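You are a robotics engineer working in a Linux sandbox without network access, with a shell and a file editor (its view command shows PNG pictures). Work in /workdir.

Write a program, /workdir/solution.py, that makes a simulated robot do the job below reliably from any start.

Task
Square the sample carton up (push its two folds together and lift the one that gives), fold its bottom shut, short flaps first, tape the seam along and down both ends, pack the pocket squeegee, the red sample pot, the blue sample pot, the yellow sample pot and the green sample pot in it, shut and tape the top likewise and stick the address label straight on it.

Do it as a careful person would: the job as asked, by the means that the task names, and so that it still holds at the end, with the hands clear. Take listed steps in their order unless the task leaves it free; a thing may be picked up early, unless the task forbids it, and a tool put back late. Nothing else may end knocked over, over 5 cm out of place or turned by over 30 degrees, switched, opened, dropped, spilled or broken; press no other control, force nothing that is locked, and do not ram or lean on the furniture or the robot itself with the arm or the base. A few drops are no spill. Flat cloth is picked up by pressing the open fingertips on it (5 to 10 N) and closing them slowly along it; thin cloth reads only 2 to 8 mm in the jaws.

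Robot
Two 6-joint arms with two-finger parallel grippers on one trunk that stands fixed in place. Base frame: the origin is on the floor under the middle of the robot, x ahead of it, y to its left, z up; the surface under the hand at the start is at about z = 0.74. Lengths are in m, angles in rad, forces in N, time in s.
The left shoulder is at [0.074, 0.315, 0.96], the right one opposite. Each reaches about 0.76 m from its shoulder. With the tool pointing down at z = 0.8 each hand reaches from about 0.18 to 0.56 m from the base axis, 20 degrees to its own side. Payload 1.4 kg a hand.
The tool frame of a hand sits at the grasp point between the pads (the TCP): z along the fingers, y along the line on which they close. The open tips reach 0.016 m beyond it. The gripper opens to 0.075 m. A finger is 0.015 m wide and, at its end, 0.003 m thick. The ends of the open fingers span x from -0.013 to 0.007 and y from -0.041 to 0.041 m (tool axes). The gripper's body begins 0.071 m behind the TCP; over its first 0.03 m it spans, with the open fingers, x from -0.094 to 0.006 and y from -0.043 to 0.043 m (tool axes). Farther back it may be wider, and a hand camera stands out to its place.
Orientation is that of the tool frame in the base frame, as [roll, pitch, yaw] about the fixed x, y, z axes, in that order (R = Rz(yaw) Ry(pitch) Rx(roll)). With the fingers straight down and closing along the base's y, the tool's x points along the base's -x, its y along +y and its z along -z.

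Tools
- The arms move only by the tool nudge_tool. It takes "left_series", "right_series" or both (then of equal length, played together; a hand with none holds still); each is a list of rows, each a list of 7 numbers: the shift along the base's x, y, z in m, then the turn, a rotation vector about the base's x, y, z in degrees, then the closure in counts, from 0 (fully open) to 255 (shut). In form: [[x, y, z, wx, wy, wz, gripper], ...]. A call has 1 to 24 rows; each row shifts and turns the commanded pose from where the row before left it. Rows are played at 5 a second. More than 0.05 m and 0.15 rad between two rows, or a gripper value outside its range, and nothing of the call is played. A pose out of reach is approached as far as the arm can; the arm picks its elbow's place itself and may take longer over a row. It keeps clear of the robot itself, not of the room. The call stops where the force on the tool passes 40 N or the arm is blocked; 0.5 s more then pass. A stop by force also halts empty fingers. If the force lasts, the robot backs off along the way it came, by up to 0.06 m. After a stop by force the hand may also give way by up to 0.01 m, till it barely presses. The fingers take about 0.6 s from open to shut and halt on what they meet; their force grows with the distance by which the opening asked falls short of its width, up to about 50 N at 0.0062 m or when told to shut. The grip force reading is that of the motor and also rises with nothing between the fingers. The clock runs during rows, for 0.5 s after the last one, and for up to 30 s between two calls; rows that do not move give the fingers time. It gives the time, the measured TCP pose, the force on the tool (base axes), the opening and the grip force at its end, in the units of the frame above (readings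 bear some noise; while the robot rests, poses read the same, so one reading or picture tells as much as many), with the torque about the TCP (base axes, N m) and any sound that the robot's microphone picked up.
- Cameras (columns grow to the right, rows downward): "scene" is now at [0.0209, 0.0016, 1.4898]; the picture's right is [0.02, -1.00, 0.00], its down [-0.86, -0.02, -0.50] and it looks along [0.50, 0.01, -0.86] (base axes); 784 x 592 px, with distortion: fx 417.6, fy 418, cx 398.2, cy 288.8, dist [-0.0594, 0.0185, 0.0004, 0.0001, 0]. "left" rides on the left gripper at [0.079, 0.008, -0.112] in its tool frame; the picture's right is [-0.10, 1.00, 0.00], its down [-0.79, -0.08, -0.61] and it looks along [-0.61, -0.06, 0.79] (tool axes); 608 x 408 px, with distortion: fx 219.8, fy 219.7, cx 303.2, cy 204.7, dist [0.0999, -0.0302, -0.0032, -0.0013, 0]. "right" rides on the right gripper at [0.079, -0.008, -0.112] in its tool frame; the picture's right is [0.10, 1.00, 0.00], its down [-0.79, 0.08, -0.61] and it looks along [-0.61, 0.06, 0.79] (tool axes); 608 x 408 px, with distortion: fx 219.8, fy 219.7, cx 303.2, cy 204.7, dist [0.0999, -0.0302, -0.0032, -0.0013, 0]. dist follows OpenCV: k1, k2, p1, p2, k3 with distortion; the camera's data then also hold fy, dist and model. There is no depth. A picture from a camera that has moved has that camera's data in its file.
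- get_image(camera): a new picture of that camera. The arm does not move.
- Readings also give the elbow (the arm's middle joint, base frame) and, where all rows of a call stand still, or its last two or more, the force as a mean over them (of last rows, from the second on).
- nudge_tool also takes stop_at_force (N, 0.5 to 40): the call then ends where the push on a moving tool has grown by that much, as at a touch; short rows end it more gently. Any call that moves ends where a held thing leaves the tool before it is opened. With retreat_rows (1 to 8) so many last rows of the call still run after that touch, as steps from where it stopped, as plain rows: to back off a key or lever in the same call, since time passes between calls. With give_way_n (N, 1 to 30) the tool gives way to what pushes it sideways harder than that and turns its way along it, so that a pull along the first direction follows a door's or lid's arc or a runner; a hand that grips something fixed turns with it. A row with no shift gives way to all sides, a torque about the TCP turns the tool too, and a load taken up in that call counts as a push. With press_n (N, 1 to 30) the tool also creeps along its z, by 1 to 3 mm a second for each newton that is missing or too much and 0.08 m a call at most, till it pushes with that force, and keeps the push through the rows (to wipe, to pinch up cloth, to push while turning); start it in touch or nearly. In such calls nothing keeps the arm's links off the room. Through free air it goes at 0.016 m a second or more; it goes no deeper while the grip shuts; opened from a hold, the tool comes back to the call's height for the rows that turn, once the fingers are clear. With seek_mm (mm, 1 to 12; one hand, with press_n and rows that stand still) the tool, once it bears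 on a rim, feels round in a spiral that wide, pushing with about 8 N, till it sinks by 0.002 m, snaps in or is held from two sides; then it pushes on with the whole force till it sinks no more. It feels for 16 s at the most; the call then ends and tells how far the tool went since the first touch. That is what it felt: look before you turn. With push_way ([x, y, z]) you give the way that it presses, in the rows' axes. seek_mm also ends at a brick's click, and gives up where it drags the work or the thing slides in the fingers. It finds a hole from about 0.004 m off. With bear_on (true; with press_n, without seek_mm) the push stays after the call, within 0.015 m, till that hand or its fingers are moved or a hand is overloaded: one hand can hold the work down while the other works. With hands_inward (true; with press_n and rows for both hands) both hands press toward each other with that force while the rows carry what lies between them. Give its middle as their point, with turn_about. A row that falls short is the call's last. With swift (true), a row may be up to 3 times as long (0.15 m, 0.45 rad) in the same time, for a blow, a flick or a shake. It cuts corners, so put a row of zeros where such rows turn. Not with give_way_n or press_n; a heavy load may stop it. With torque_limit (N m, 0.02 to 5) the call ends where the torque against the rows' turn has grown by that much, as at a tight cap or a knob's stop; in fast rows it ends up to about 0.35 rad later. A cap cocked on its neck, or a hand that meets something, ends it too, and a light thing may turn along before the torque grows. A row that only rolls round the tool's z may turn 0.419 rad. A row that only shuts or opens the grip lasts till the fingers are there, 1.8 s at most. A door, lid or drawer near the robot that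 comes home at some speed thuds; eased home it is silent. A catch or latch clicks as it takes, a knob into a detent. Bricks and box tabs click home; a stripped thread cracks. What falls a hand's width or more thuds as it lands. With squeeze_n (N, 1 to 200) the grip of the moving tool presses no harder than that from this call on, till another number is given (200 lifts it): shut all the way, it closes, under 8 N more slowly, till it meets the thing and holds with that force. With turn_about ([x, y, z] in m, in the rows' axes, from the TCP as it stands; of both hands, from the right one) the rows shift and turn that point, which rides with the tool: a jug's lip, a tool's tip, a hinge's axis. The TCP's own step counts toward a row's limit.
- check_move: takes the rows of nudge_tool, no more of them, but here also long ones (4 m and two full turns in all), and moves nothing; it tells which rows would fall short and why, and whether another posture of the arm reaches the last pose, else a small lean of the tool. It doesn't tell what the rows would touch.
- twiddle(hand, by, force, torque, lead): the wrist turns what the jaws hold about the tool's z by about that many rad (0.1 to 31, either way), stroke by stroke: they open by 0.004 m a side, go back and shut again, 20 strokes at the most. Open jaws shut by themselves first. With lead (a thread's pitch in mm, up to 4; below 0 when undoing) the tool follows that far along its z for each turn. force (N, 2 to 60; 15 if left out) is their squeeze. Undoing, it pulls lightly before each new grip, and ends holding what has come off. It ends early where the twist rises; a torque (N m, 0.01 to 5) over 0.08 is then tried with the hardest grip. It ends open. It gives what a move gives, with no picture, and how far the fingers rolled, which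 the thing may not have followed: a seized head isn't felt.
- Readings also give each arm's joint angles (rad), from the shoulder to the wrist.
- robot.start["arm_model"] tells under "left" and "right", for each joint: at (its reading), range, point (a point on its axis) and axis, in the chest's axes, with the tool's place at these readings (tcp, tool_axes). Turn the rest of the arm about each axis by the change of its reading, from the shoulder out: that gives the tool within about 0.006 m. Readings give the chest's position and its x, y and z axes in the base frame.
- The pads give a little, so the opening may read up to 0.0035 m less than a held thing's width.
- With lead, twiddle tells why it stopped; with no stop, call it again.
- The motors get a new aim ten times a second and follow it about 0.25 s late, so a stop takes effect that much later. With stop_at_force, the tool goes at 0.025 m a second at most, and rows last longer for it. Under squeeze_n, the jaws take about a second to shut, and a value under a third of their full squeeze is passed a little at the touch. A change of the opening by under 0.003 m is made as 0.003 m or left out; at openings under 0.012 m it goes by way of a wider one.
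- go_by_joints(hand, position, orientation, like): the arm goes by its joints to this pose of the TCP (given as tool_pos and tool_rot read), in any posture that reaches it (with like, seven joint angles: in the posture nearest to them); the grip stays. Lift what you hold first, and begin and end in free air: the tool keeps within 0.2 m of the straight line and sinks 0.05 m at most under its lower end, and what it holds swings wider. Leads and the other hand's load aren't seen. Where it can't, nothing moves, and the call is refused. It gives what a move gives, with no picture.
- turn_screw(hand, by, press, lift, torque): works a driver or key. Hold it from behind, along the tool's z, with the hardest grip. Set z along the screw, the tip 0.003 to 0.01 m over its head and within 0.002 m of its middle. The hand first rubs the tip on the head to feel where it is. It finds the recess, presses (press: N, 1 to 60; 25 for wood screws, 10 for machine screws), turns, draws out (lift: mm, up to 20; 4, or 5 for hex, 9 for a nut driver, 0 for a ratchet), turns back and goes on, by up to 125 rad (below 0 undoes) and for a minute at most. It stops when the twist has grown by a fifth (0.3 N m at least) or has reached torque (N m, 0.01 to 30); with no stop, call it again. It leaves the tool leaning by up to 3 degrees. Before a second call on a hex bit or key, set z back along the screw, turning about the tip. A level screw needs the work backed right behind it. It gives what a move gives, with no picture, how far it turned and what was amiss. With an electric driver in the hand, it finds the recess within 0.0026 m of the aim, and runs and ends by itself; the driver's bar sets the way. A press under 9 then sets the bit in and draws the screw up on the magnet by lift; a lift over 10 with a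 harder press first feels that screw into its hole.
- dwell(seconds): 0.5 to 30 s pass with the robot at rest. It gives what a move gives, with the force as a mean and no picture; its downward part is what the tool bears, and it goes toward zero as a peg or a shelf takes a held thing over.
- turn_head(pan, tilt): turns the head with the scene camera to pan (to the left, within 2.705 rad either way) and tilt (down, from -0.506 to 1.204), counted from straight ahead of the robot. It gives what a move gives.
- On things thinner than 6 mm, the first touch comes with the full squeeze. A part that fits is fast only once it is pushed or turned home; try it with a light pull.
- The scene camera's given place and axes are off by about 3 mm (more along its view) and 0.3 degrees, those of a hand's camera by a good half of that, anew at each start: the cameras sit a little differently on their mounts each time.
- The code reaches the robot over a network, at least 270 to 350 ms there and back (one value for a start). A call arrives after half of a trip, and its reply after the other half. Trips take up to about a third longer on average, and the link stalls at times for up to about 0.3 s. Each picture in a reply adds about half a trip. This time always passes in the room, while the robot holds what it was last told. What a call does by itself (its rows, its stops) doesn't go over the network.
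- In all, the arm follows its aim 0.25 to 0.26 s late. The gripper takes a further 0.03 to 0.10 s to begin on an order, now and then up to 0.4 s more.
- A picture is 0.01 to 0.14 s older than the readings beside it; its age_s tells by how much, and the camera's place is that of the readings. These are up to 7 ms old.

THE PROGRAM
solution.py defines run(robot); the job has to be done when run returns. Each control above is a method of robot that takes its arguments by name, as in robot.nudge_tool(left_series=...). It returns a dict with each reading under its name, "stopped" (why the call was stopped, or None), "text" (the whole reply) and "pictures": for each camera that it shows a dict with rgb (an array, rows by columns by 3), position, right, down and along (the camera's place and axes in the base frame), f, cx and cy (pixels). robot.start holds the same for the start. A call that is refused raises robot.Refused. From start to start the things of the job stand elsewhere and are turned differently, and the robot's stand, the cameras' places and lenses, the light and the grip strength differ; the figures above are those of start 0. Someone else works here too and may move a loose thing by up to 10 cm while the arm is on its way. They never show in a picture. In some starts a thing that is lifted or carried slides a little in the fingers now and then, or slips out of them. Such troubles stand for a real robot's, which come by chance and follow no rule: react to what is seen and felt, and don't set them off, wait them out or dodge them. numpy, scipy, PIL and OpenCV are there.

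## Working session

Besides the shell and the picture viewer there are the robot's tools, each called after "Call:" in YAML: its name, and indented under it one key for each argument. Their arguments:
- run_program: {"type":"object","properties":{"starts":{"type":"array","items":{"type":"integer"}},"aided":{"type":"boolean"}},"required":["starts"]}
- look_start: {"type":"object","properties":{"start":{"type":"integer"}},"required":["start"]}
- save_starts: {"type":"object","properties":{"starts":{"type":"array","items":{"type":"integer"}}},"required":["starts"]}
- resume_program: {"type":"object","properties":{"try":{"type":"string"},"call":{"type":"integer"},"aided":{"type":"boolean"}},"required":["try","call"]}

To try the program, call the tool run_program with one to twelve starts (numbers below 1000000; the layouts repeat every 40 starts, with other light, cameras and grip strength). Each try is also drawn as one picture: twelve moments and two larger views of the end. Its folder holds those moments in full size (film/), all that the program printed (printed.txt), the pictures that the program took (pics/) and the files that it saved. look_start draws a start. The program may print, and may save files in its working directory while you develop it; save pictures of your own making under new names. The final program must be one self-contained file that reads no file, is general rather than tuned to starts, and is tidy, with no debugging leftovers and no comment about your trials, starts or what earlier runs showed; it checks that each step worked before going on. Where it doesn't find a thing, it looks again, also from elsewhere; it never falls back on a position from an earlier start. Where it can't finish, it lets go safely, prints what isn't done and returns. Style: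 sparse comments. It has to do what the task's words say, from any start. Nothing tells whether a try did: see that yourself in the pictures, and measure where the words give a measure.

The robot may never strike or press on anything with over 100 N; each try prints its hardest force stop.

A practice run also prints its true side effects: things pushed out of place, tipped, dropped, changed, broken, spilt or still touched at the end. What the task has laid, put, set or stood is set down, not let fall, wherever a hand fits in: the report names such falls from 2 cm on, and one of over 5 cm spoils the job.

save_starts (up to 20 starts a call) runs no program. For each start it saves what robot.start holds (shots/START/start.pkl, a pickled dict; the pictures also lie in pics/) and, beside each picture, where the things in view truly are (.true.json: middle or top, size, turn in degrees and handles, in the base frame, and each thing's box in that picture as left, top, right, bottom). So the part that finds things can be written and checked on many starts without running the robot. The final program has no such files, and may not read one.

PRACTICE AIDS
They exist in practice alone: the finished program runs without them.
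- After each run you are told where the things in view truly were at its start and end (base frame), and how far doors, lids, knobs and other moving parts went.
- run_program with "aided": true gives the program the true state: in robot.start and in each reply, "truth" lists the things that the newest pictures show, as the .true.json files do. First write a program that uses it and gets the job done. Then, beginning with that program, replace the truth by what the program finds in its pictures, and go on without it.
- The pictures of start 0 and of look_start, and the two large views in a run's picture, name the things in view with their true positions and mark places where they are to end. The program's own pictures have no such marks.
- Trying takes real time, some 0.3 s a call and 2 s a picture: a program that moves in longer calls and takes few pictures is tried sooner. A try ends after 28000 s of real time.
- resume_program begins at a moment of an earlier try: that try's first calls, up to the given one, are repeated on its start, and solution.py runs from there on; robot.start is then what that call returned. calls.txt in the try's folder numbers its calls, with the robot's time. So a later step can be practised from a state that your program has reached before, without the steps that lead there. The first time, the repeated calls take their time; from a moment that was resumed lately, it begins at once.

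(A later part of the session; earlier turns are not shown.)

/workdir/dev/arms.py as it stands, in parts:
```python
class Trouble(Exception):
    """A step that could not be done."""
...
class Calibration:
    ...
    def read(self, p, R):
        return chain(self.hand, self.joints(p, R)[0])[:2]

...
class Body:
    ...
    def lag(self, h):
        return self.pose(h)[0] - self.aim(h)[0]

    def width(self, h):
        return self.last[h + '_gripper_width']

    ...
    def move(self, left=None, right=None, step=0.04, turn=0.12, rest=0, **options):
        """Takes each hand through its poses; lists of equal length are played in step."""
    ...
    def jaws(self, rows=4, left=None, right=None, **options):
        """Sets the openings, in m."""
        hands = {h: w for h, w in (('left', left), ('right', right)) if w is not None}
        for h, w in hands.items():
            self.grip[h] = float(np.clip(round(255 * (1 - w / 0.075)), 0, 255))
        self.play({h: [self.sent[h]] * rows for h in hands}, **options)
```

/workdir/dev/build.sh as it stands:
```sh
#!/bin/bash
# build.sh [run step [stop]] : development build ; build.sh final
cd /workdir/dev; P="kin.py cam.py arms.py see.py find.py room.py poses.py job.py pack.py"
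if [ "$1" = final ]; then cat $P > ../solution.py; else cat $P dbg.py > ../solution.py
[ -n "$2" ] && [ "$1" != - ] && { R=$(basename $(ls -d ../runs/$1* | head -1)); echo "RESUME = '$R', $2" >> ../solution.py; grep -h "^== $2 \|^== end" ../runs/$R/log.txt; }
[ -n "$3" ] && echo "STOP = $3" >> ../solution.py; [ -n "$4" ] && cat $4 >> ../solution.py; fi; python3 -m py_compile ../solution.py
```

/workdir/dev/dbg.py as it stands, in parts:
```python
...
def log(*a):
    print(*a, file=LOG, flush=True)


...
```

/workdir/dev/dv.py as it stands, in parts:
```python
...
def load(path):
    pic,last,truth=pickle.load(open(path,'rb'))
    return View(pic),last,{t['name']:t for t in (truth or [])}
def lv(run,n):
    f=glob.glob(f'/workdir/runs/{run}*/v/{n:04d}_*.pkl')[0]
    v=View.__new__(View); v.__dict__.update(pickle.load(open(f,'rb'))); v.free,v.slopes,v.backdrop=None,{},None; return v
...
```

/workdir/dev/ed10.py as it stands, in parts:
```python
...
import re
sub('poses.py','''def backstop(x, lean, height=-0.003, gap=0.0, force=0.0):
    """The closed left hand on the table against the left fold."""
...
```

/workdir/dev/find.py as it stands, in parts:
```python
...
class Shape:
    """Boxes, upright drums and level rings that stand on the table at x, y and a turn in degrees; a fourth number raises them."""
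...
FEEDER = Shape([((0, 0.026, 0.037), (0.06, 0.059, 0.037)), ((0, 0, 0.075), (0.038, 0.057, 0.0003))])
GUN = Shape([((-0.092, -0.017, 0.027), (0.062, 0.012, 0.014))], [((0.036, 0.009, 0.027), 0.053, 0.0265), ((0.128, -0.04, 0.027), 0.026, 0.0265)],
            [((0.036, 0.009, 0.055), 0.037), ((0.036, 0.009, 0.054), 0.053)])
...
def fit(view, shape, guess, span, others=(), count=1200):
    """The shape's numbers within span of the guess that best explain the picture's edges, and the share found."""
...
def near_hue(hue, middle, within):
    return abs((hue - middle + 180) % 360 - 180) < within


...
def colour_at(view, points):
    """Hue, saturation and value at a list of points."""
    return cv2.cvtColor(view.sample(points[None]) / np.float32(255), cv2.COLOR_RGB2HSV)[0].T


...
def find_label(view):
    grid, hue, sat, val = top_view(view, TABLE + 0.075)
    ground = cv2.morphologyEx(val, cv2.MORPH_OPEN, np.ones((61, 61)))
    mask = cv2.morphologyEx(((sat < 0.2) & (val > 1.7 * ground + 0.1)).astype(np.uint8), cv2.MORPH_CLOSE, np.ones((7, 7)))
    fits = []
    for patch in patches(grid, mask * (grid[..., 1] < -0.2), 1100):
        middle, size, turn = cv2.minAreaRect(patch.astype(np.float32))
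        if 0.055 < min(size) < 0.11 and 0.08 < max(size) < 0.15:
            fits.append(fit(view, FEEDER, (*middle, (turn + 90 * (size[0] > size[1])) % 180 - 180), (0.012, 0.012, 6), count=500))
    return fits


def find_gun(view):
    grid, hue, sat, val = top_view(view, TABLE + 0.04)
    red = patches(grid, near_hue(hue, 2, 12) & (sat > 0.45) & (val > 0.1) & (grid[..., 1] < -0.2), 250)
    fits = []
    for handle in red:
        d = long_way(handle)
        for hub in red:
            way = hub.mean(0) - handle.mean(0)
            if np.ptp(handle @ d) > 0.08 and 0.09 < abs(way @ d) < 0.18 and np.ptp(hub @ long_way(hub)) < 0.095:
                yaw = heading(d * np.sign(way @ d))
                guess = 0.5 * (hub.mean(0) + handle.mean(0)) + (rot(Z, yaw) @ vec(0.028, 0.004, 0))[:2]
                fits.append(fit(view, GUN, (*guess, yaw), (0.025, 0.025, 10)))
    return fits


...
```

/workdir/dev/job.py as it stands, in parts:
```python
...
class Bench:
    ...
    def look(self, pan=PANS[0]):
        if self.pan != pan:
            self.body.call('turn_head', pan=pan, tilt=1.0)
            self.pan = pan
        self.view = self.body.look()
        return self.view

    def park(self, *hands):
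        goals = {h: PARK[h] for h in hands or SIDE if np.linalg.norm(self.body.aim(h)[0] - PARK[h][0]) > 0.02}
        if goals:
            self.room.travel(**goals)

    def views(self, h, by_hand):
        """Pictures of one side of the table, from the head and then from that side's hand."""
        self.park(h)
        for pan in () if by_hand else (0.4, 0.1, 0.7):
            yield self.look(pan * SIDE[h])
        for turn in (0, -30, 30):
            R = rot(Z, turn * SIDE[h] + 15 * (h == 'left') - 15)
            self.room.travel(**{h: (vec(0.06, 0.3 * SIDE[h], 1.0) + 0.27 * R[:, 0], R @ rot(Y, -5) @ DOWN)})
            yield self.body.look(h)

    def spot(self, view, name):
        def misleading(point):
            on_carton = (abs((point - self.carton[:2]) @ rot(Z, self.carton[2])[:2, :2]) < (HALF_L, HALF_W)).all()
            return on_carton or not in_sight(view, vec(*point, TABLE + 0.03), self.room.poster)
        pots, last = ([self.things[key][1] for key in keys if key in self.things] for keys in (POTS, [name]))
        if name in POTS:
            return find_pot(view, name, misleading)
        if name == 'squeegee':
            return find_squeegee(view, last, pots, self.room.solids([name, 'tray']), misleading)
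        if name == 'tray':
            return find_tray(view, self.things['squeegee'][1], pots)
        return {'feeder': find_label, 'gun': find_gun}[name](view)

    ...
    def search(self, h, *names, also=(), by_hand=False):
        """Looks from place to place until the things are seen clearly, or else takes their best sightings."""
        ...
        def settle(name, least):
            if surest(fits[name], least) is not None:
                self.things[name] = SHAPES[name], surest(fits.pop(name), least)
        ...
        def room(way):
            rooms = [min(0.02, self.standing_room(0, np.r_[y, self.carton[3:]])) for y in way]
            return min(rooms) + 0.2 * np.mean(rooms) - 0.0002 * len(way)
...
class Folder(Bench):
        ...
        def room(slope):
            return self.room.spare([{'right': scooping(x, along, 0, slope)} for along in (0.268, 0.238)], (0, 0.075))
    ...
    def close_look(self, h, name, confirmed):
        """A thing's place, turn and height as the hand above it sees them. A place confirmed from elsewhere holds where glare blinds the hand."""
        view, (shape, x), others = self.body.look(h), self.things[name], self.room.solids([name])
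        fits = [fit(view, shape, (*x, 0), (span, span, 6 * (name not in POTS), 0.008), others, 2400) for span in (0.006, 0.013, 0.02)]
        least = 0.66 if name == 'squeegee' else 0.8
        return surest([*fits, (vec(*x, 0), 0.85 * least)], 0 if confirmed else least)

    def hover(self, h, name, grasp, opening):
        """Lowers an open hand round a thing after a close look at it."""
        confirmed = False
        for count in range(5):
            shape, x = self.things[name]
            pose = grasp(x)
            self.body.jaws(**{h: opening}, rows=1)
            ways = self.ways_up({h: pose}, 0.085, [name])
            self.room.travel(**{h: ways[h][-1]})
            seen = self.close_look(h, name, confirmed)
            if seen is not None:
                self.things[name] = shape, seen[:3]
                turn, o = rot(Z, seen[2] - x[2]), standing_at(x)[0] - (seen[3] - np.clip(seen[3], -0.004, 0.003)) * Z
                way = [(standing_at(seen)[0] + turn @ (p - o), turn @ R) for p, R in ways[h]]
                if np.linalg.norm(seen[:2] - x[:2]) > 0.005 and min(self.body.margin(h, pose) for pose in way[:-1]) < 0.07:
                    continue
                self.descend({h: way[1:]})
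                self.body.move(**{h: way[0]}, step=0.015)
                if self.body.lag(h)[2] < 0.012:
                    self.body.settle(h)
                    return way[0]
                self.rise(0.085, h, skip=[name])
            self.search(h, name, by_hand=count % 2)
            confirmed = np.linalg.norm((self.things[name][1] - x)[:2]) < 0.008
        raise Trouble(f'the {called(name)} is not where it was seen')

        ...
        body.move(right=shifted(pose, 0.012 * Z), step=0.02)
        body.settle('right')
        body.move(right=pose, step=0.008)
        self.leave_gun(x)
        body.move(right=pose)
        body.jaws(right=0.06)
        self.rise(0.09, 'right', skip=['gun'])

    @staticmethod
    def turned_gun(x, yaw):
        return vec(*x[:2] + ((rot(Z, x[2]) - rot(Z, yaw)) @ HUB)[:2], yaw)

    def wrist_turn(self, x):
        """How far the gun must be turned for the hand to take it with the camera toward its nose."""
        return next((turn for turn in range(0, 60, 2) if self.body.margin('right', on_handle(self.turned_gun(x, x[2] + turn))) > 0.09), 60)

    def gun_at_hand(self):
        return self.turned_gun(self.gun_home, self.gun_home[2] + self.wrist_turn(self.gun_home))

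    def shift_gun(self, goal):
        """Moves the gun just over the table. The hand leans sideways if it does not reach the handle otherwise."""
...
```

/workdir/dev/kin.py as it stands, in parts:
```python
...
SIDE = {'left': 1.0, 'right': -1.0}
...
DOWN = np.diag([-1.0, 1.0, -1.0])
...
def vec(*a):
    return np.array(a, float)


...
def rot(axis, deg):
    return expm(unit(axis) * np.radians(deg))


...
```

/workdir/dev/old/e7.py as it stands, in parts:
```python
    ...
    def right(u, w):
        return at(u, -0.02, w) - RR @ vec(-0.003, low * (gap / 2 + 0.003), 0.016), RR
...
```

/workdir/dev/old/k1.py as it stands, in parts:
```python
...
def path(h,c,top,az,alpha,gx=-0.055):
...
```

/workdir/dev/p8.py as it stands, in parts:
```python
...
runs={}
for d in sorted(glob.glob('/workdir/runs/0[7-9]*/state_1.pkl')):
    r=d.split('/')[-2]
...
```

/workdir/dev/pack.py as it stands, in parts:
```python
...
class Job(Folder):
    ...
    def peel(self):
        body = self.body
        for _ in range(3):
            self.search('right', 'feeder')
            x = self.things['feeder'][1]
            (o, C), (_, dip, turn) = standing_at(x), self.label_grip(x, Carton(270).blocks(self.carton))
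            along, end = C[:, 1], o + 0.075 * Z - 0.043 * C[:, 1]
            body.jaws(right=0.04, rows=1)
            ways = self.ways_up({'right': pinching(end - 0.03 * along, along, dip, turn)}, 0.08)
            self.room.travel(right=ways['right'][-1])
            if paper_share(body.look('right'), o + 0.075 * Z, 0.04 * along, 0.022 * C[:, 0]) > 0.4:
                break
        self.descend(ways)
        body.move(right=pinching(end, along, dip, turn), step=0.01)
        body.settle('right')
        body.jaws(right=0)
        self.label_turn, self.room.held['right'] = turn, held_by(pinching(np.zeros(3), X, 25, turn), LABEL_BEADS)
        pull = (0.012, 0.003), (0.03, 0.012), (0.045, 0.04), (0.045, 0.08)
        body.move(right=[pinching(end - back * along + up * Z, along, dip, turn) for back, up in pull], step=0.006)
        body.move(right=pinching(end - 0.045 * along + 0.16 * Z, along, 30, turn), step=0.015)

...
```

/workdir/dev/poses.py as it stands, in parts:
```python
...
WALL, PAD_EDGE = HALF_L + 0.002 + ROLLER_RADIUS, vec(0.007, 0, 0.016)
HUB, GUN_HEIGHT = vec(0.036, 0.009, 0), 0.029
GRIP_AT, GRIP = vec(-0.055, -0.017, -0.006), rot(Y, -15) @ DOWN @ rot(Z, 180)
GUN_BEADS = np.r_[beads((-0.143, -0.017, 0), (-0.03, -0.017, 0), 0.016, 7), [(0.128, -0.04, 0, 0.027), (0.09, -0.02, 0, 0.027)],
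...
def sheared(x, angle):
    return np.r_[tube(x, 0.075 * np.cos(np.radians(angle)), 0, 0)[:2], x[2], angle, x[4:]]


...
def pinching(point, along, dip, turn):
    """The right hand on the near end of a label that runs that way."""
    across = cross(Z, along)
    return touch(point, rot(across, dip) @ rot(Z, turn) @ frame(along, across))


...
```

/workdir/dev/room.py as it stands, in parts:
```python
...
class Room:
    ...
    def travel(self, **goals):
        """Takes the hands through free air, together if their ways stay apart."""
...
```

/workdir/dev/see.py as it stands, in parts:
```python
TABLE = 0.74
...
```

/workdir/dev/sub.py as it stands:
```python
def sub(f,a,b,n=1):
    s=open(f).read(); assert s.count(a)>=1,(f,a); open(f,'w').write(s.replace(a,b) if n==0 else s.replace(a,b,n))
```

View /workdir/pics/b.png

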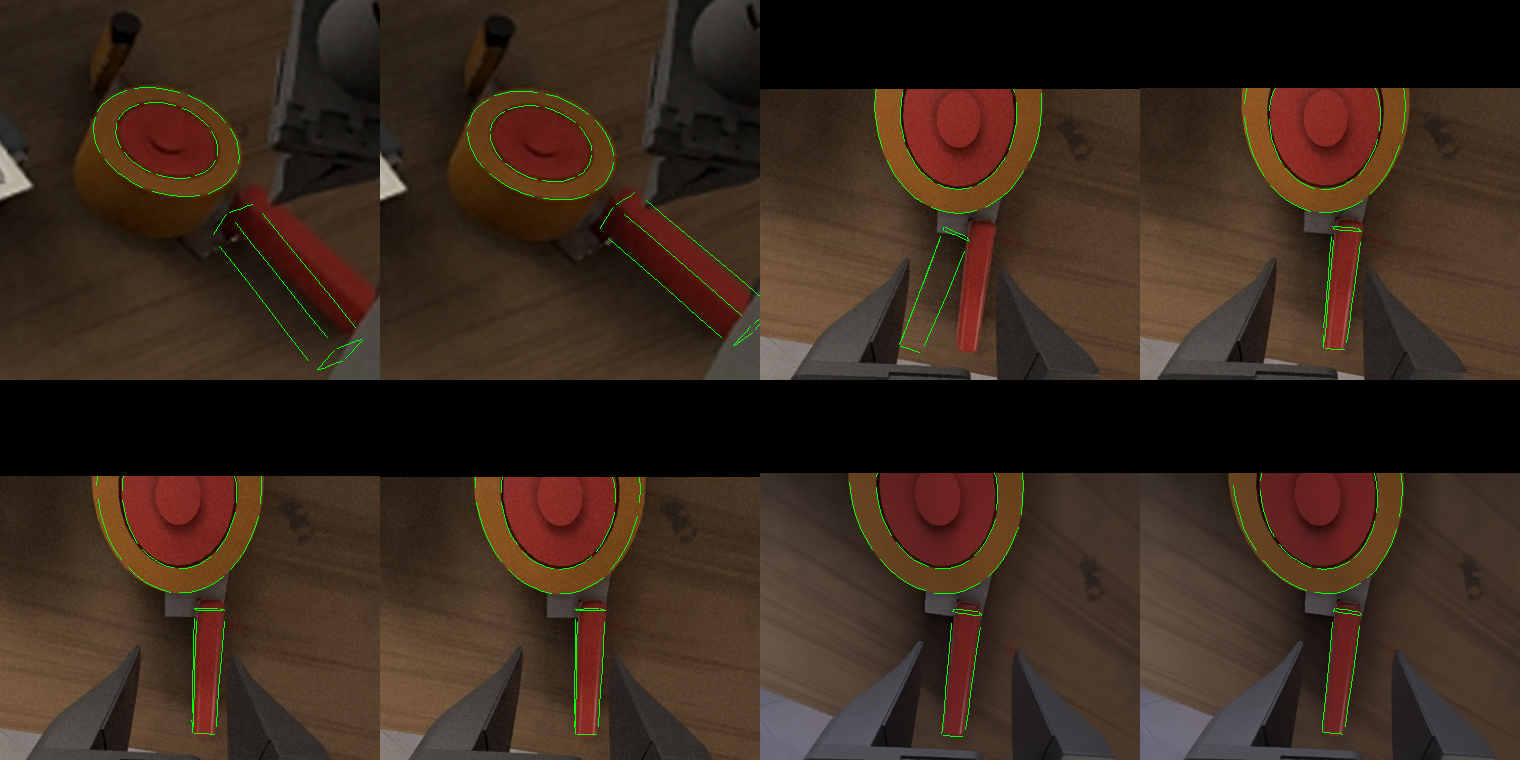

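```bash
cd /workdir/dev; cat > ed11.py <<'E'
from sub import sub
sub('poses.py',"HUB, GUN_HEIGHT = vec(0.036, 0.009, 0), 0.029\n","")
sub('find.py',"GUN = Shape(","HUB, GUN_HEIGHT = vec(0.036, 0.009, 0), 0.029\nGUN = Shape(")
sub('job.py','''    @staticmethod
    def turned_gun(x, yaw):
        return vec(*x[:2] + ((rot(Z, x[2]) - rot(Z, yaw)) @ HUB)[:2], yaw)

''','')
sub('job.py',"self.turned_gun(x, x[2] + turn)","turned_gun(x, turn)")
sub('job.py',"self.turned_gun(self.gun_home, self.gun_home[2] + self.wrist_turn(self.gun_home))","turned_gun(self.gun_home, self.wrist_turn(self.gun_home))")
sub('find.py','''def find_gun(view):
''','''def turned_gun(x, turn):
    return np.r_[x[:2] + ((rot(Z, x[2]) - rot(Z, x[2] + turn)) @ HUB)[:2], x[2] + turn, x[3:]]


def fit_gun(view, rough):
    """The roll's rings leave the gun's turn open; the red of the handle settles it."""
    def red_share(x):
        handle = np.array(list(product(np.linspace(-0.14, -0.045, 8), (-0.026, -0.017, -0.008), (0.02, 0.037))))
        hue, sat, _ = colour_at(view, vec(x[0], x[1], TABLE) + handle @ rot(Z, x[2]).T)
        return np.mean(near_hue(hue, 2, 12) & (sat > 0.3))
    options = np.arange(-24, 25, 2)
    turn = np.average(options, weights=[red_share(turned_gun(rough, turn)) ** 4 + 1e-4 for turn in options])
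    return fit(view, GUN, turned_gun(rough, turn), (0.003, 0.003, 2, 0.002)[:len(rough)])


def find_gun(view):
''')
sub('find.py',"fits.append(fit(view, GUN, (*guess, yaw), (0.025, 0.025, 10)))","fits.append(fit_gun(view, fit(view, GUN, (*guess, yaw), (0.025, 0.025, 10))[0]))")
sub('job.py',"""        least = 0.66 if name""","""        if name == 'gun':
            fits = [fit_gun(view, rough) for rough, _ in fits]
        least = 0.66 if name""")
sub('job.py',"""if self.body.lag(h)[2] < 0.012:
                    self.body.settle(h)""","""if self.body.lag(h)[2] < (0.02 if name == 'gun' else 0.012):
                    self.body.settle(h)""")
s=open('job.py').read(); a=s.index('    def views('); b=s.index('    def spot(')
sub('job.py',s[a:b],'''    def head_views(self, h):
        self.park(h)
        for pan in (0.4, 0.1, 0.7):
            yield self.look(pan * SIDE[h])

    def hand_views(self, h):
        for turn in (0, -30, 30):
            R = rot(Z, turn * SIDE[h] + 15 * (h == 'left') - 15)
            self.room.travel(**{h: (vec(0.06, 0.3 * SIDE[h], 1.0) + 0.27 * R[:, 0], R @ rot(Y, -5) @ DOWN)})
            yield self.body.look(h)

    def views(self, h, by_hand):
        """Pictures of one side of the table."""
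        for source in (self.hand_views, self.head_views) if by_hand else (self.head_views, self.hand_views):
            yield from source(h)

''')
sub('find.py',"""            fits.append(fit(view, FEEDER, (*middle, (turn + 90 * (size[0] > size[1])) % 180 - 180), (0.012, 0.012, 6), count=500))
""","""            turn = (turn + 90 * (size[0] > size[1])) % 180 - 180
            for missing, span in ((0, 0.012), (0.114 - max(size), 0.005)):
                fits.append(fit(view, FEEDER, (*middle - missing / 2 * rot(Z, turn)[:2, 1], turn), (span, span, 6), count=500))
""")
sub('pack.py',"""        body.move(right=pinching(end, along, dip, turn), step=0.01)
        body.settle('right')
        body.jaws(right=0)
""","""        for back in (0, 0.008, 0.016):
            body.move(right=pinching(end - back * along, along, dip, turn), step=0.01)
            body.settle('right')
            body.jaws(right=0)
            if body.width('right') < 0.003:
                break
            body.jaws(right=0.04)
        else:
            body.move(right=ways['right'][0], step=0.01)
            raise Trouble('the fingers catch the feeder instead of the label')
""")
E
python3 ed11.py; cat > f27.py <<'E'
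from dv import *
from multiprocessing import Pool
print(find_label(lv('098_start139',1026)))
for run,n,x0 in (('098_start117',315,(.399,-.661,-2.6)),('098_start117',331,(.403,-.663,1.3)),('098_start128',785,(.55,-.583,25.8))):
    v=lv(run,n); print([fit_gun(v,fit(v,GUN,(*x0,0),(s,s,6,.008),[],2400)[0]) for s in (.006,.013,.02)])
print(find_gun(lv('098_start117',311)))
J=[]
for f in sorted(glob.glob('/workdir/runs/09[578]*/log.txt')):
    for m in re.finditer(r'#(\d+) hover gun \[(\S+) (\S+) (\S+)\] err \[(\S+) (\S+) (\S+)\] (\S+)',open(f).read()):
        run=f.split('/')[-2]; n=max(k for k in (int(os.path.basename(g)[:4]) for g in glob.glob(f'/workdir/runs/{run}/v/*right.pkl')) if k<=int(m[1]))
        a=np.array(list(map(float,m.groups()[1:]))); J.append((run,n,a[:3]/(1000,1000,1),(a[:3]-a[3:6])/(1000,1000,1),a[6]))
def one(j):
    run,n,x,t,sc=j; v=lv(run,n)
    y,s=max((fit_gun(v,fit(v,GUN,(*x,0),(s,s,6,.008),[],2400)[0]) for s in (.006,.013,.02)),key=lambda f:f[1])
    return np.r_[(x-t)*(1000,1000,1),sc,(y[:3]-t)*(1000,1000,1),s,(y[:3]-x)*(1000,1000,1)]
R=np.array(Pool(2).map(one,J)); print(len(R)); print(np.percentile(R,(0,10,50,90,100),axis=0).round(2))
E
./r f27.py; ./r f9.py | grep "^gun\|^label"
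```

```text
[(array([  0.5015,  -0.4008, -87.3127]), 0.8512133409764575), (array([  0.4827,  -0.3997, -91.7571]), 0.8562150128008855)]
[(array([ 0.3977, -0.672 ,  8.557 ,  0.0064]), 1.0596870337463515), (array([ 0.3977, -0.672 ,  8.5347,  0.0064]), 1.057684731943462), (array([ 0.3977, -0.672 ,  8.5728,  0.0064]), 1.0600849225851494)]
[(array([ 0.4005, -0.6744, 11.3717,  0.006 ]), 1.0765277024979478), (array([ 0.4005, -0.6744, 11.3605,  0.006 ]), 1.07562512729969), (array([ 0.4005, -0.6741, 11.7688,  0.0028]), 1.0198103510345387)]
[(array([ 0.5512, -0.5854, 24.0364,  0.0053]), 1.0421263672912193), (array([ 0.5512, -0.5854, 24.0246,  0.0053]), 1.041715722594362), (array([ 0.5512, -0.5854, 24.0644,  0.0053]), 1.0427600782521391)]
[(array([ 0.4007, -0.6692, 10.4343]), 1.0727394685296399)]
79
[[-11.    -6.    -0.7    0.98 -10.93  -5.84  -0.67   0.98  -0.73  -0.51  -0.15]
 [ -7.    -4.2   -0.32   1.    -7.37  -4.37  -0.34   1.    -0.44  -0.34  -0.06]
 [ -3.    -1.     0.3    1.04  -3.01  -1.31   0.26   1.04  -0.01   0.11  -0.01]
 [  1.2    1.2    0.8    1.07   1.28   1.56   0.76   1.07   0.4    0.4    0.05]
 [  8.     3.     1.1    1.13   7.92   3.27   1.08   1.13   1.66   0.57   0.08]]
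label 45 [] [0.88 0.89 0.89 0.9  0.92] []
```

```bash
cd /workdir/dev; cat > f28.py <<'E'
from dv import *
from multiprocessing import Pool
J=[]
for f in sorted(glob.glob('/workdir/runs/0[89]*/state_1.pkl')):
    run=f.split('/')[-2]; m=re.search(r'; gun \[(\S+) (\S+) (\S+)\] err \[(\S+) (\S+) (\S+)\]',open(f.replace('state_1.pkl','log.txt')).read())
    if not m: continue
    a=np.array(list(map(float,m.groups()))); n1=pickle.load(open(f,'rb'))[2]
    for g in glob.glob(f'/workdir/runs/{run}/v/*scene.pkl'):
        n=int(os.path.basename(g)[:4])
        if n==n1-2: J.append((run,n,(a[:3]-a[3:])/(1000,1000,1)))
def one(j):
    F=find_gun(lv(j[0]+'/../'+j[0] if 0 else j[0],j[1])); x,s=max(F,key=lambda f:f[1],default=(np.zeros(3),0))
    return np.r_[(x-j[2])*(1000,1000,1),s]
R=np.array(Pool(2).map(one,J)); print(len(R)); print(np.percentile(R,(0,5,50,95,100),axis=0).round(2))
for j,r in zip(J,R):
    if abs(r[2])>4 or r[3]<.8: print(j,r)
E
./r f28.py; grep -n "def \(hover\|close_look\|search\|arrange\|slide\)\|wrap\|setattr" dbg.py | head; ./build.sh - 0 99
```

```text
52
[[-4.43 -1.15  0.7   0.94]
 [-3.41 -0.71  0.95  0.96]
 [ 0.09  2.15  1.79  0.98]
 [ 3.85  5.94  2.76  1.12]
 [ 4.47  6.58  3.99  1.25]]
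58:def _wrap(owner, name, after):
65:    owner.__setitem__(name, _g) if isinstance(owner, dict) else setattr(owner, name, _g)
92:_wrap(Body, 'look', _saved)
93:_wrap(Bench, 'look', lambda v, job, *a: callers().split('<')[0] not in ('locate', 'views', 'calibrate', 'take_stock', 'in_place') and log(f'  #{v.n} look', truth_of(v)))
94:_wrap(globals(), 'fit', lambda r, *a, **k: SHARES.append(round(r[1], 2)))
136:_wrap(Bench, 'locate', _located)
137:_wrap(globals(), 'taped_share', lambda r, *a: log('  taped', r))
138:_wrap(globals(), 'paper_share', lambda r, *a: log(f'  paper {r:.2f}'))
139:_wrap(Bench, 'search', lambda r, job, h, *names, **k: log('  search', '; '.join(off(job, n) for n in names)))
140:_wrap(Bench, 'arrange', _arranged)
```

```bash
cd /workdir/dev; sed -i "s/'locate', 'views'/'locate', 'head_views'/" dbg.py; ./build.sh - 0 99
```

```text
(no output)
```

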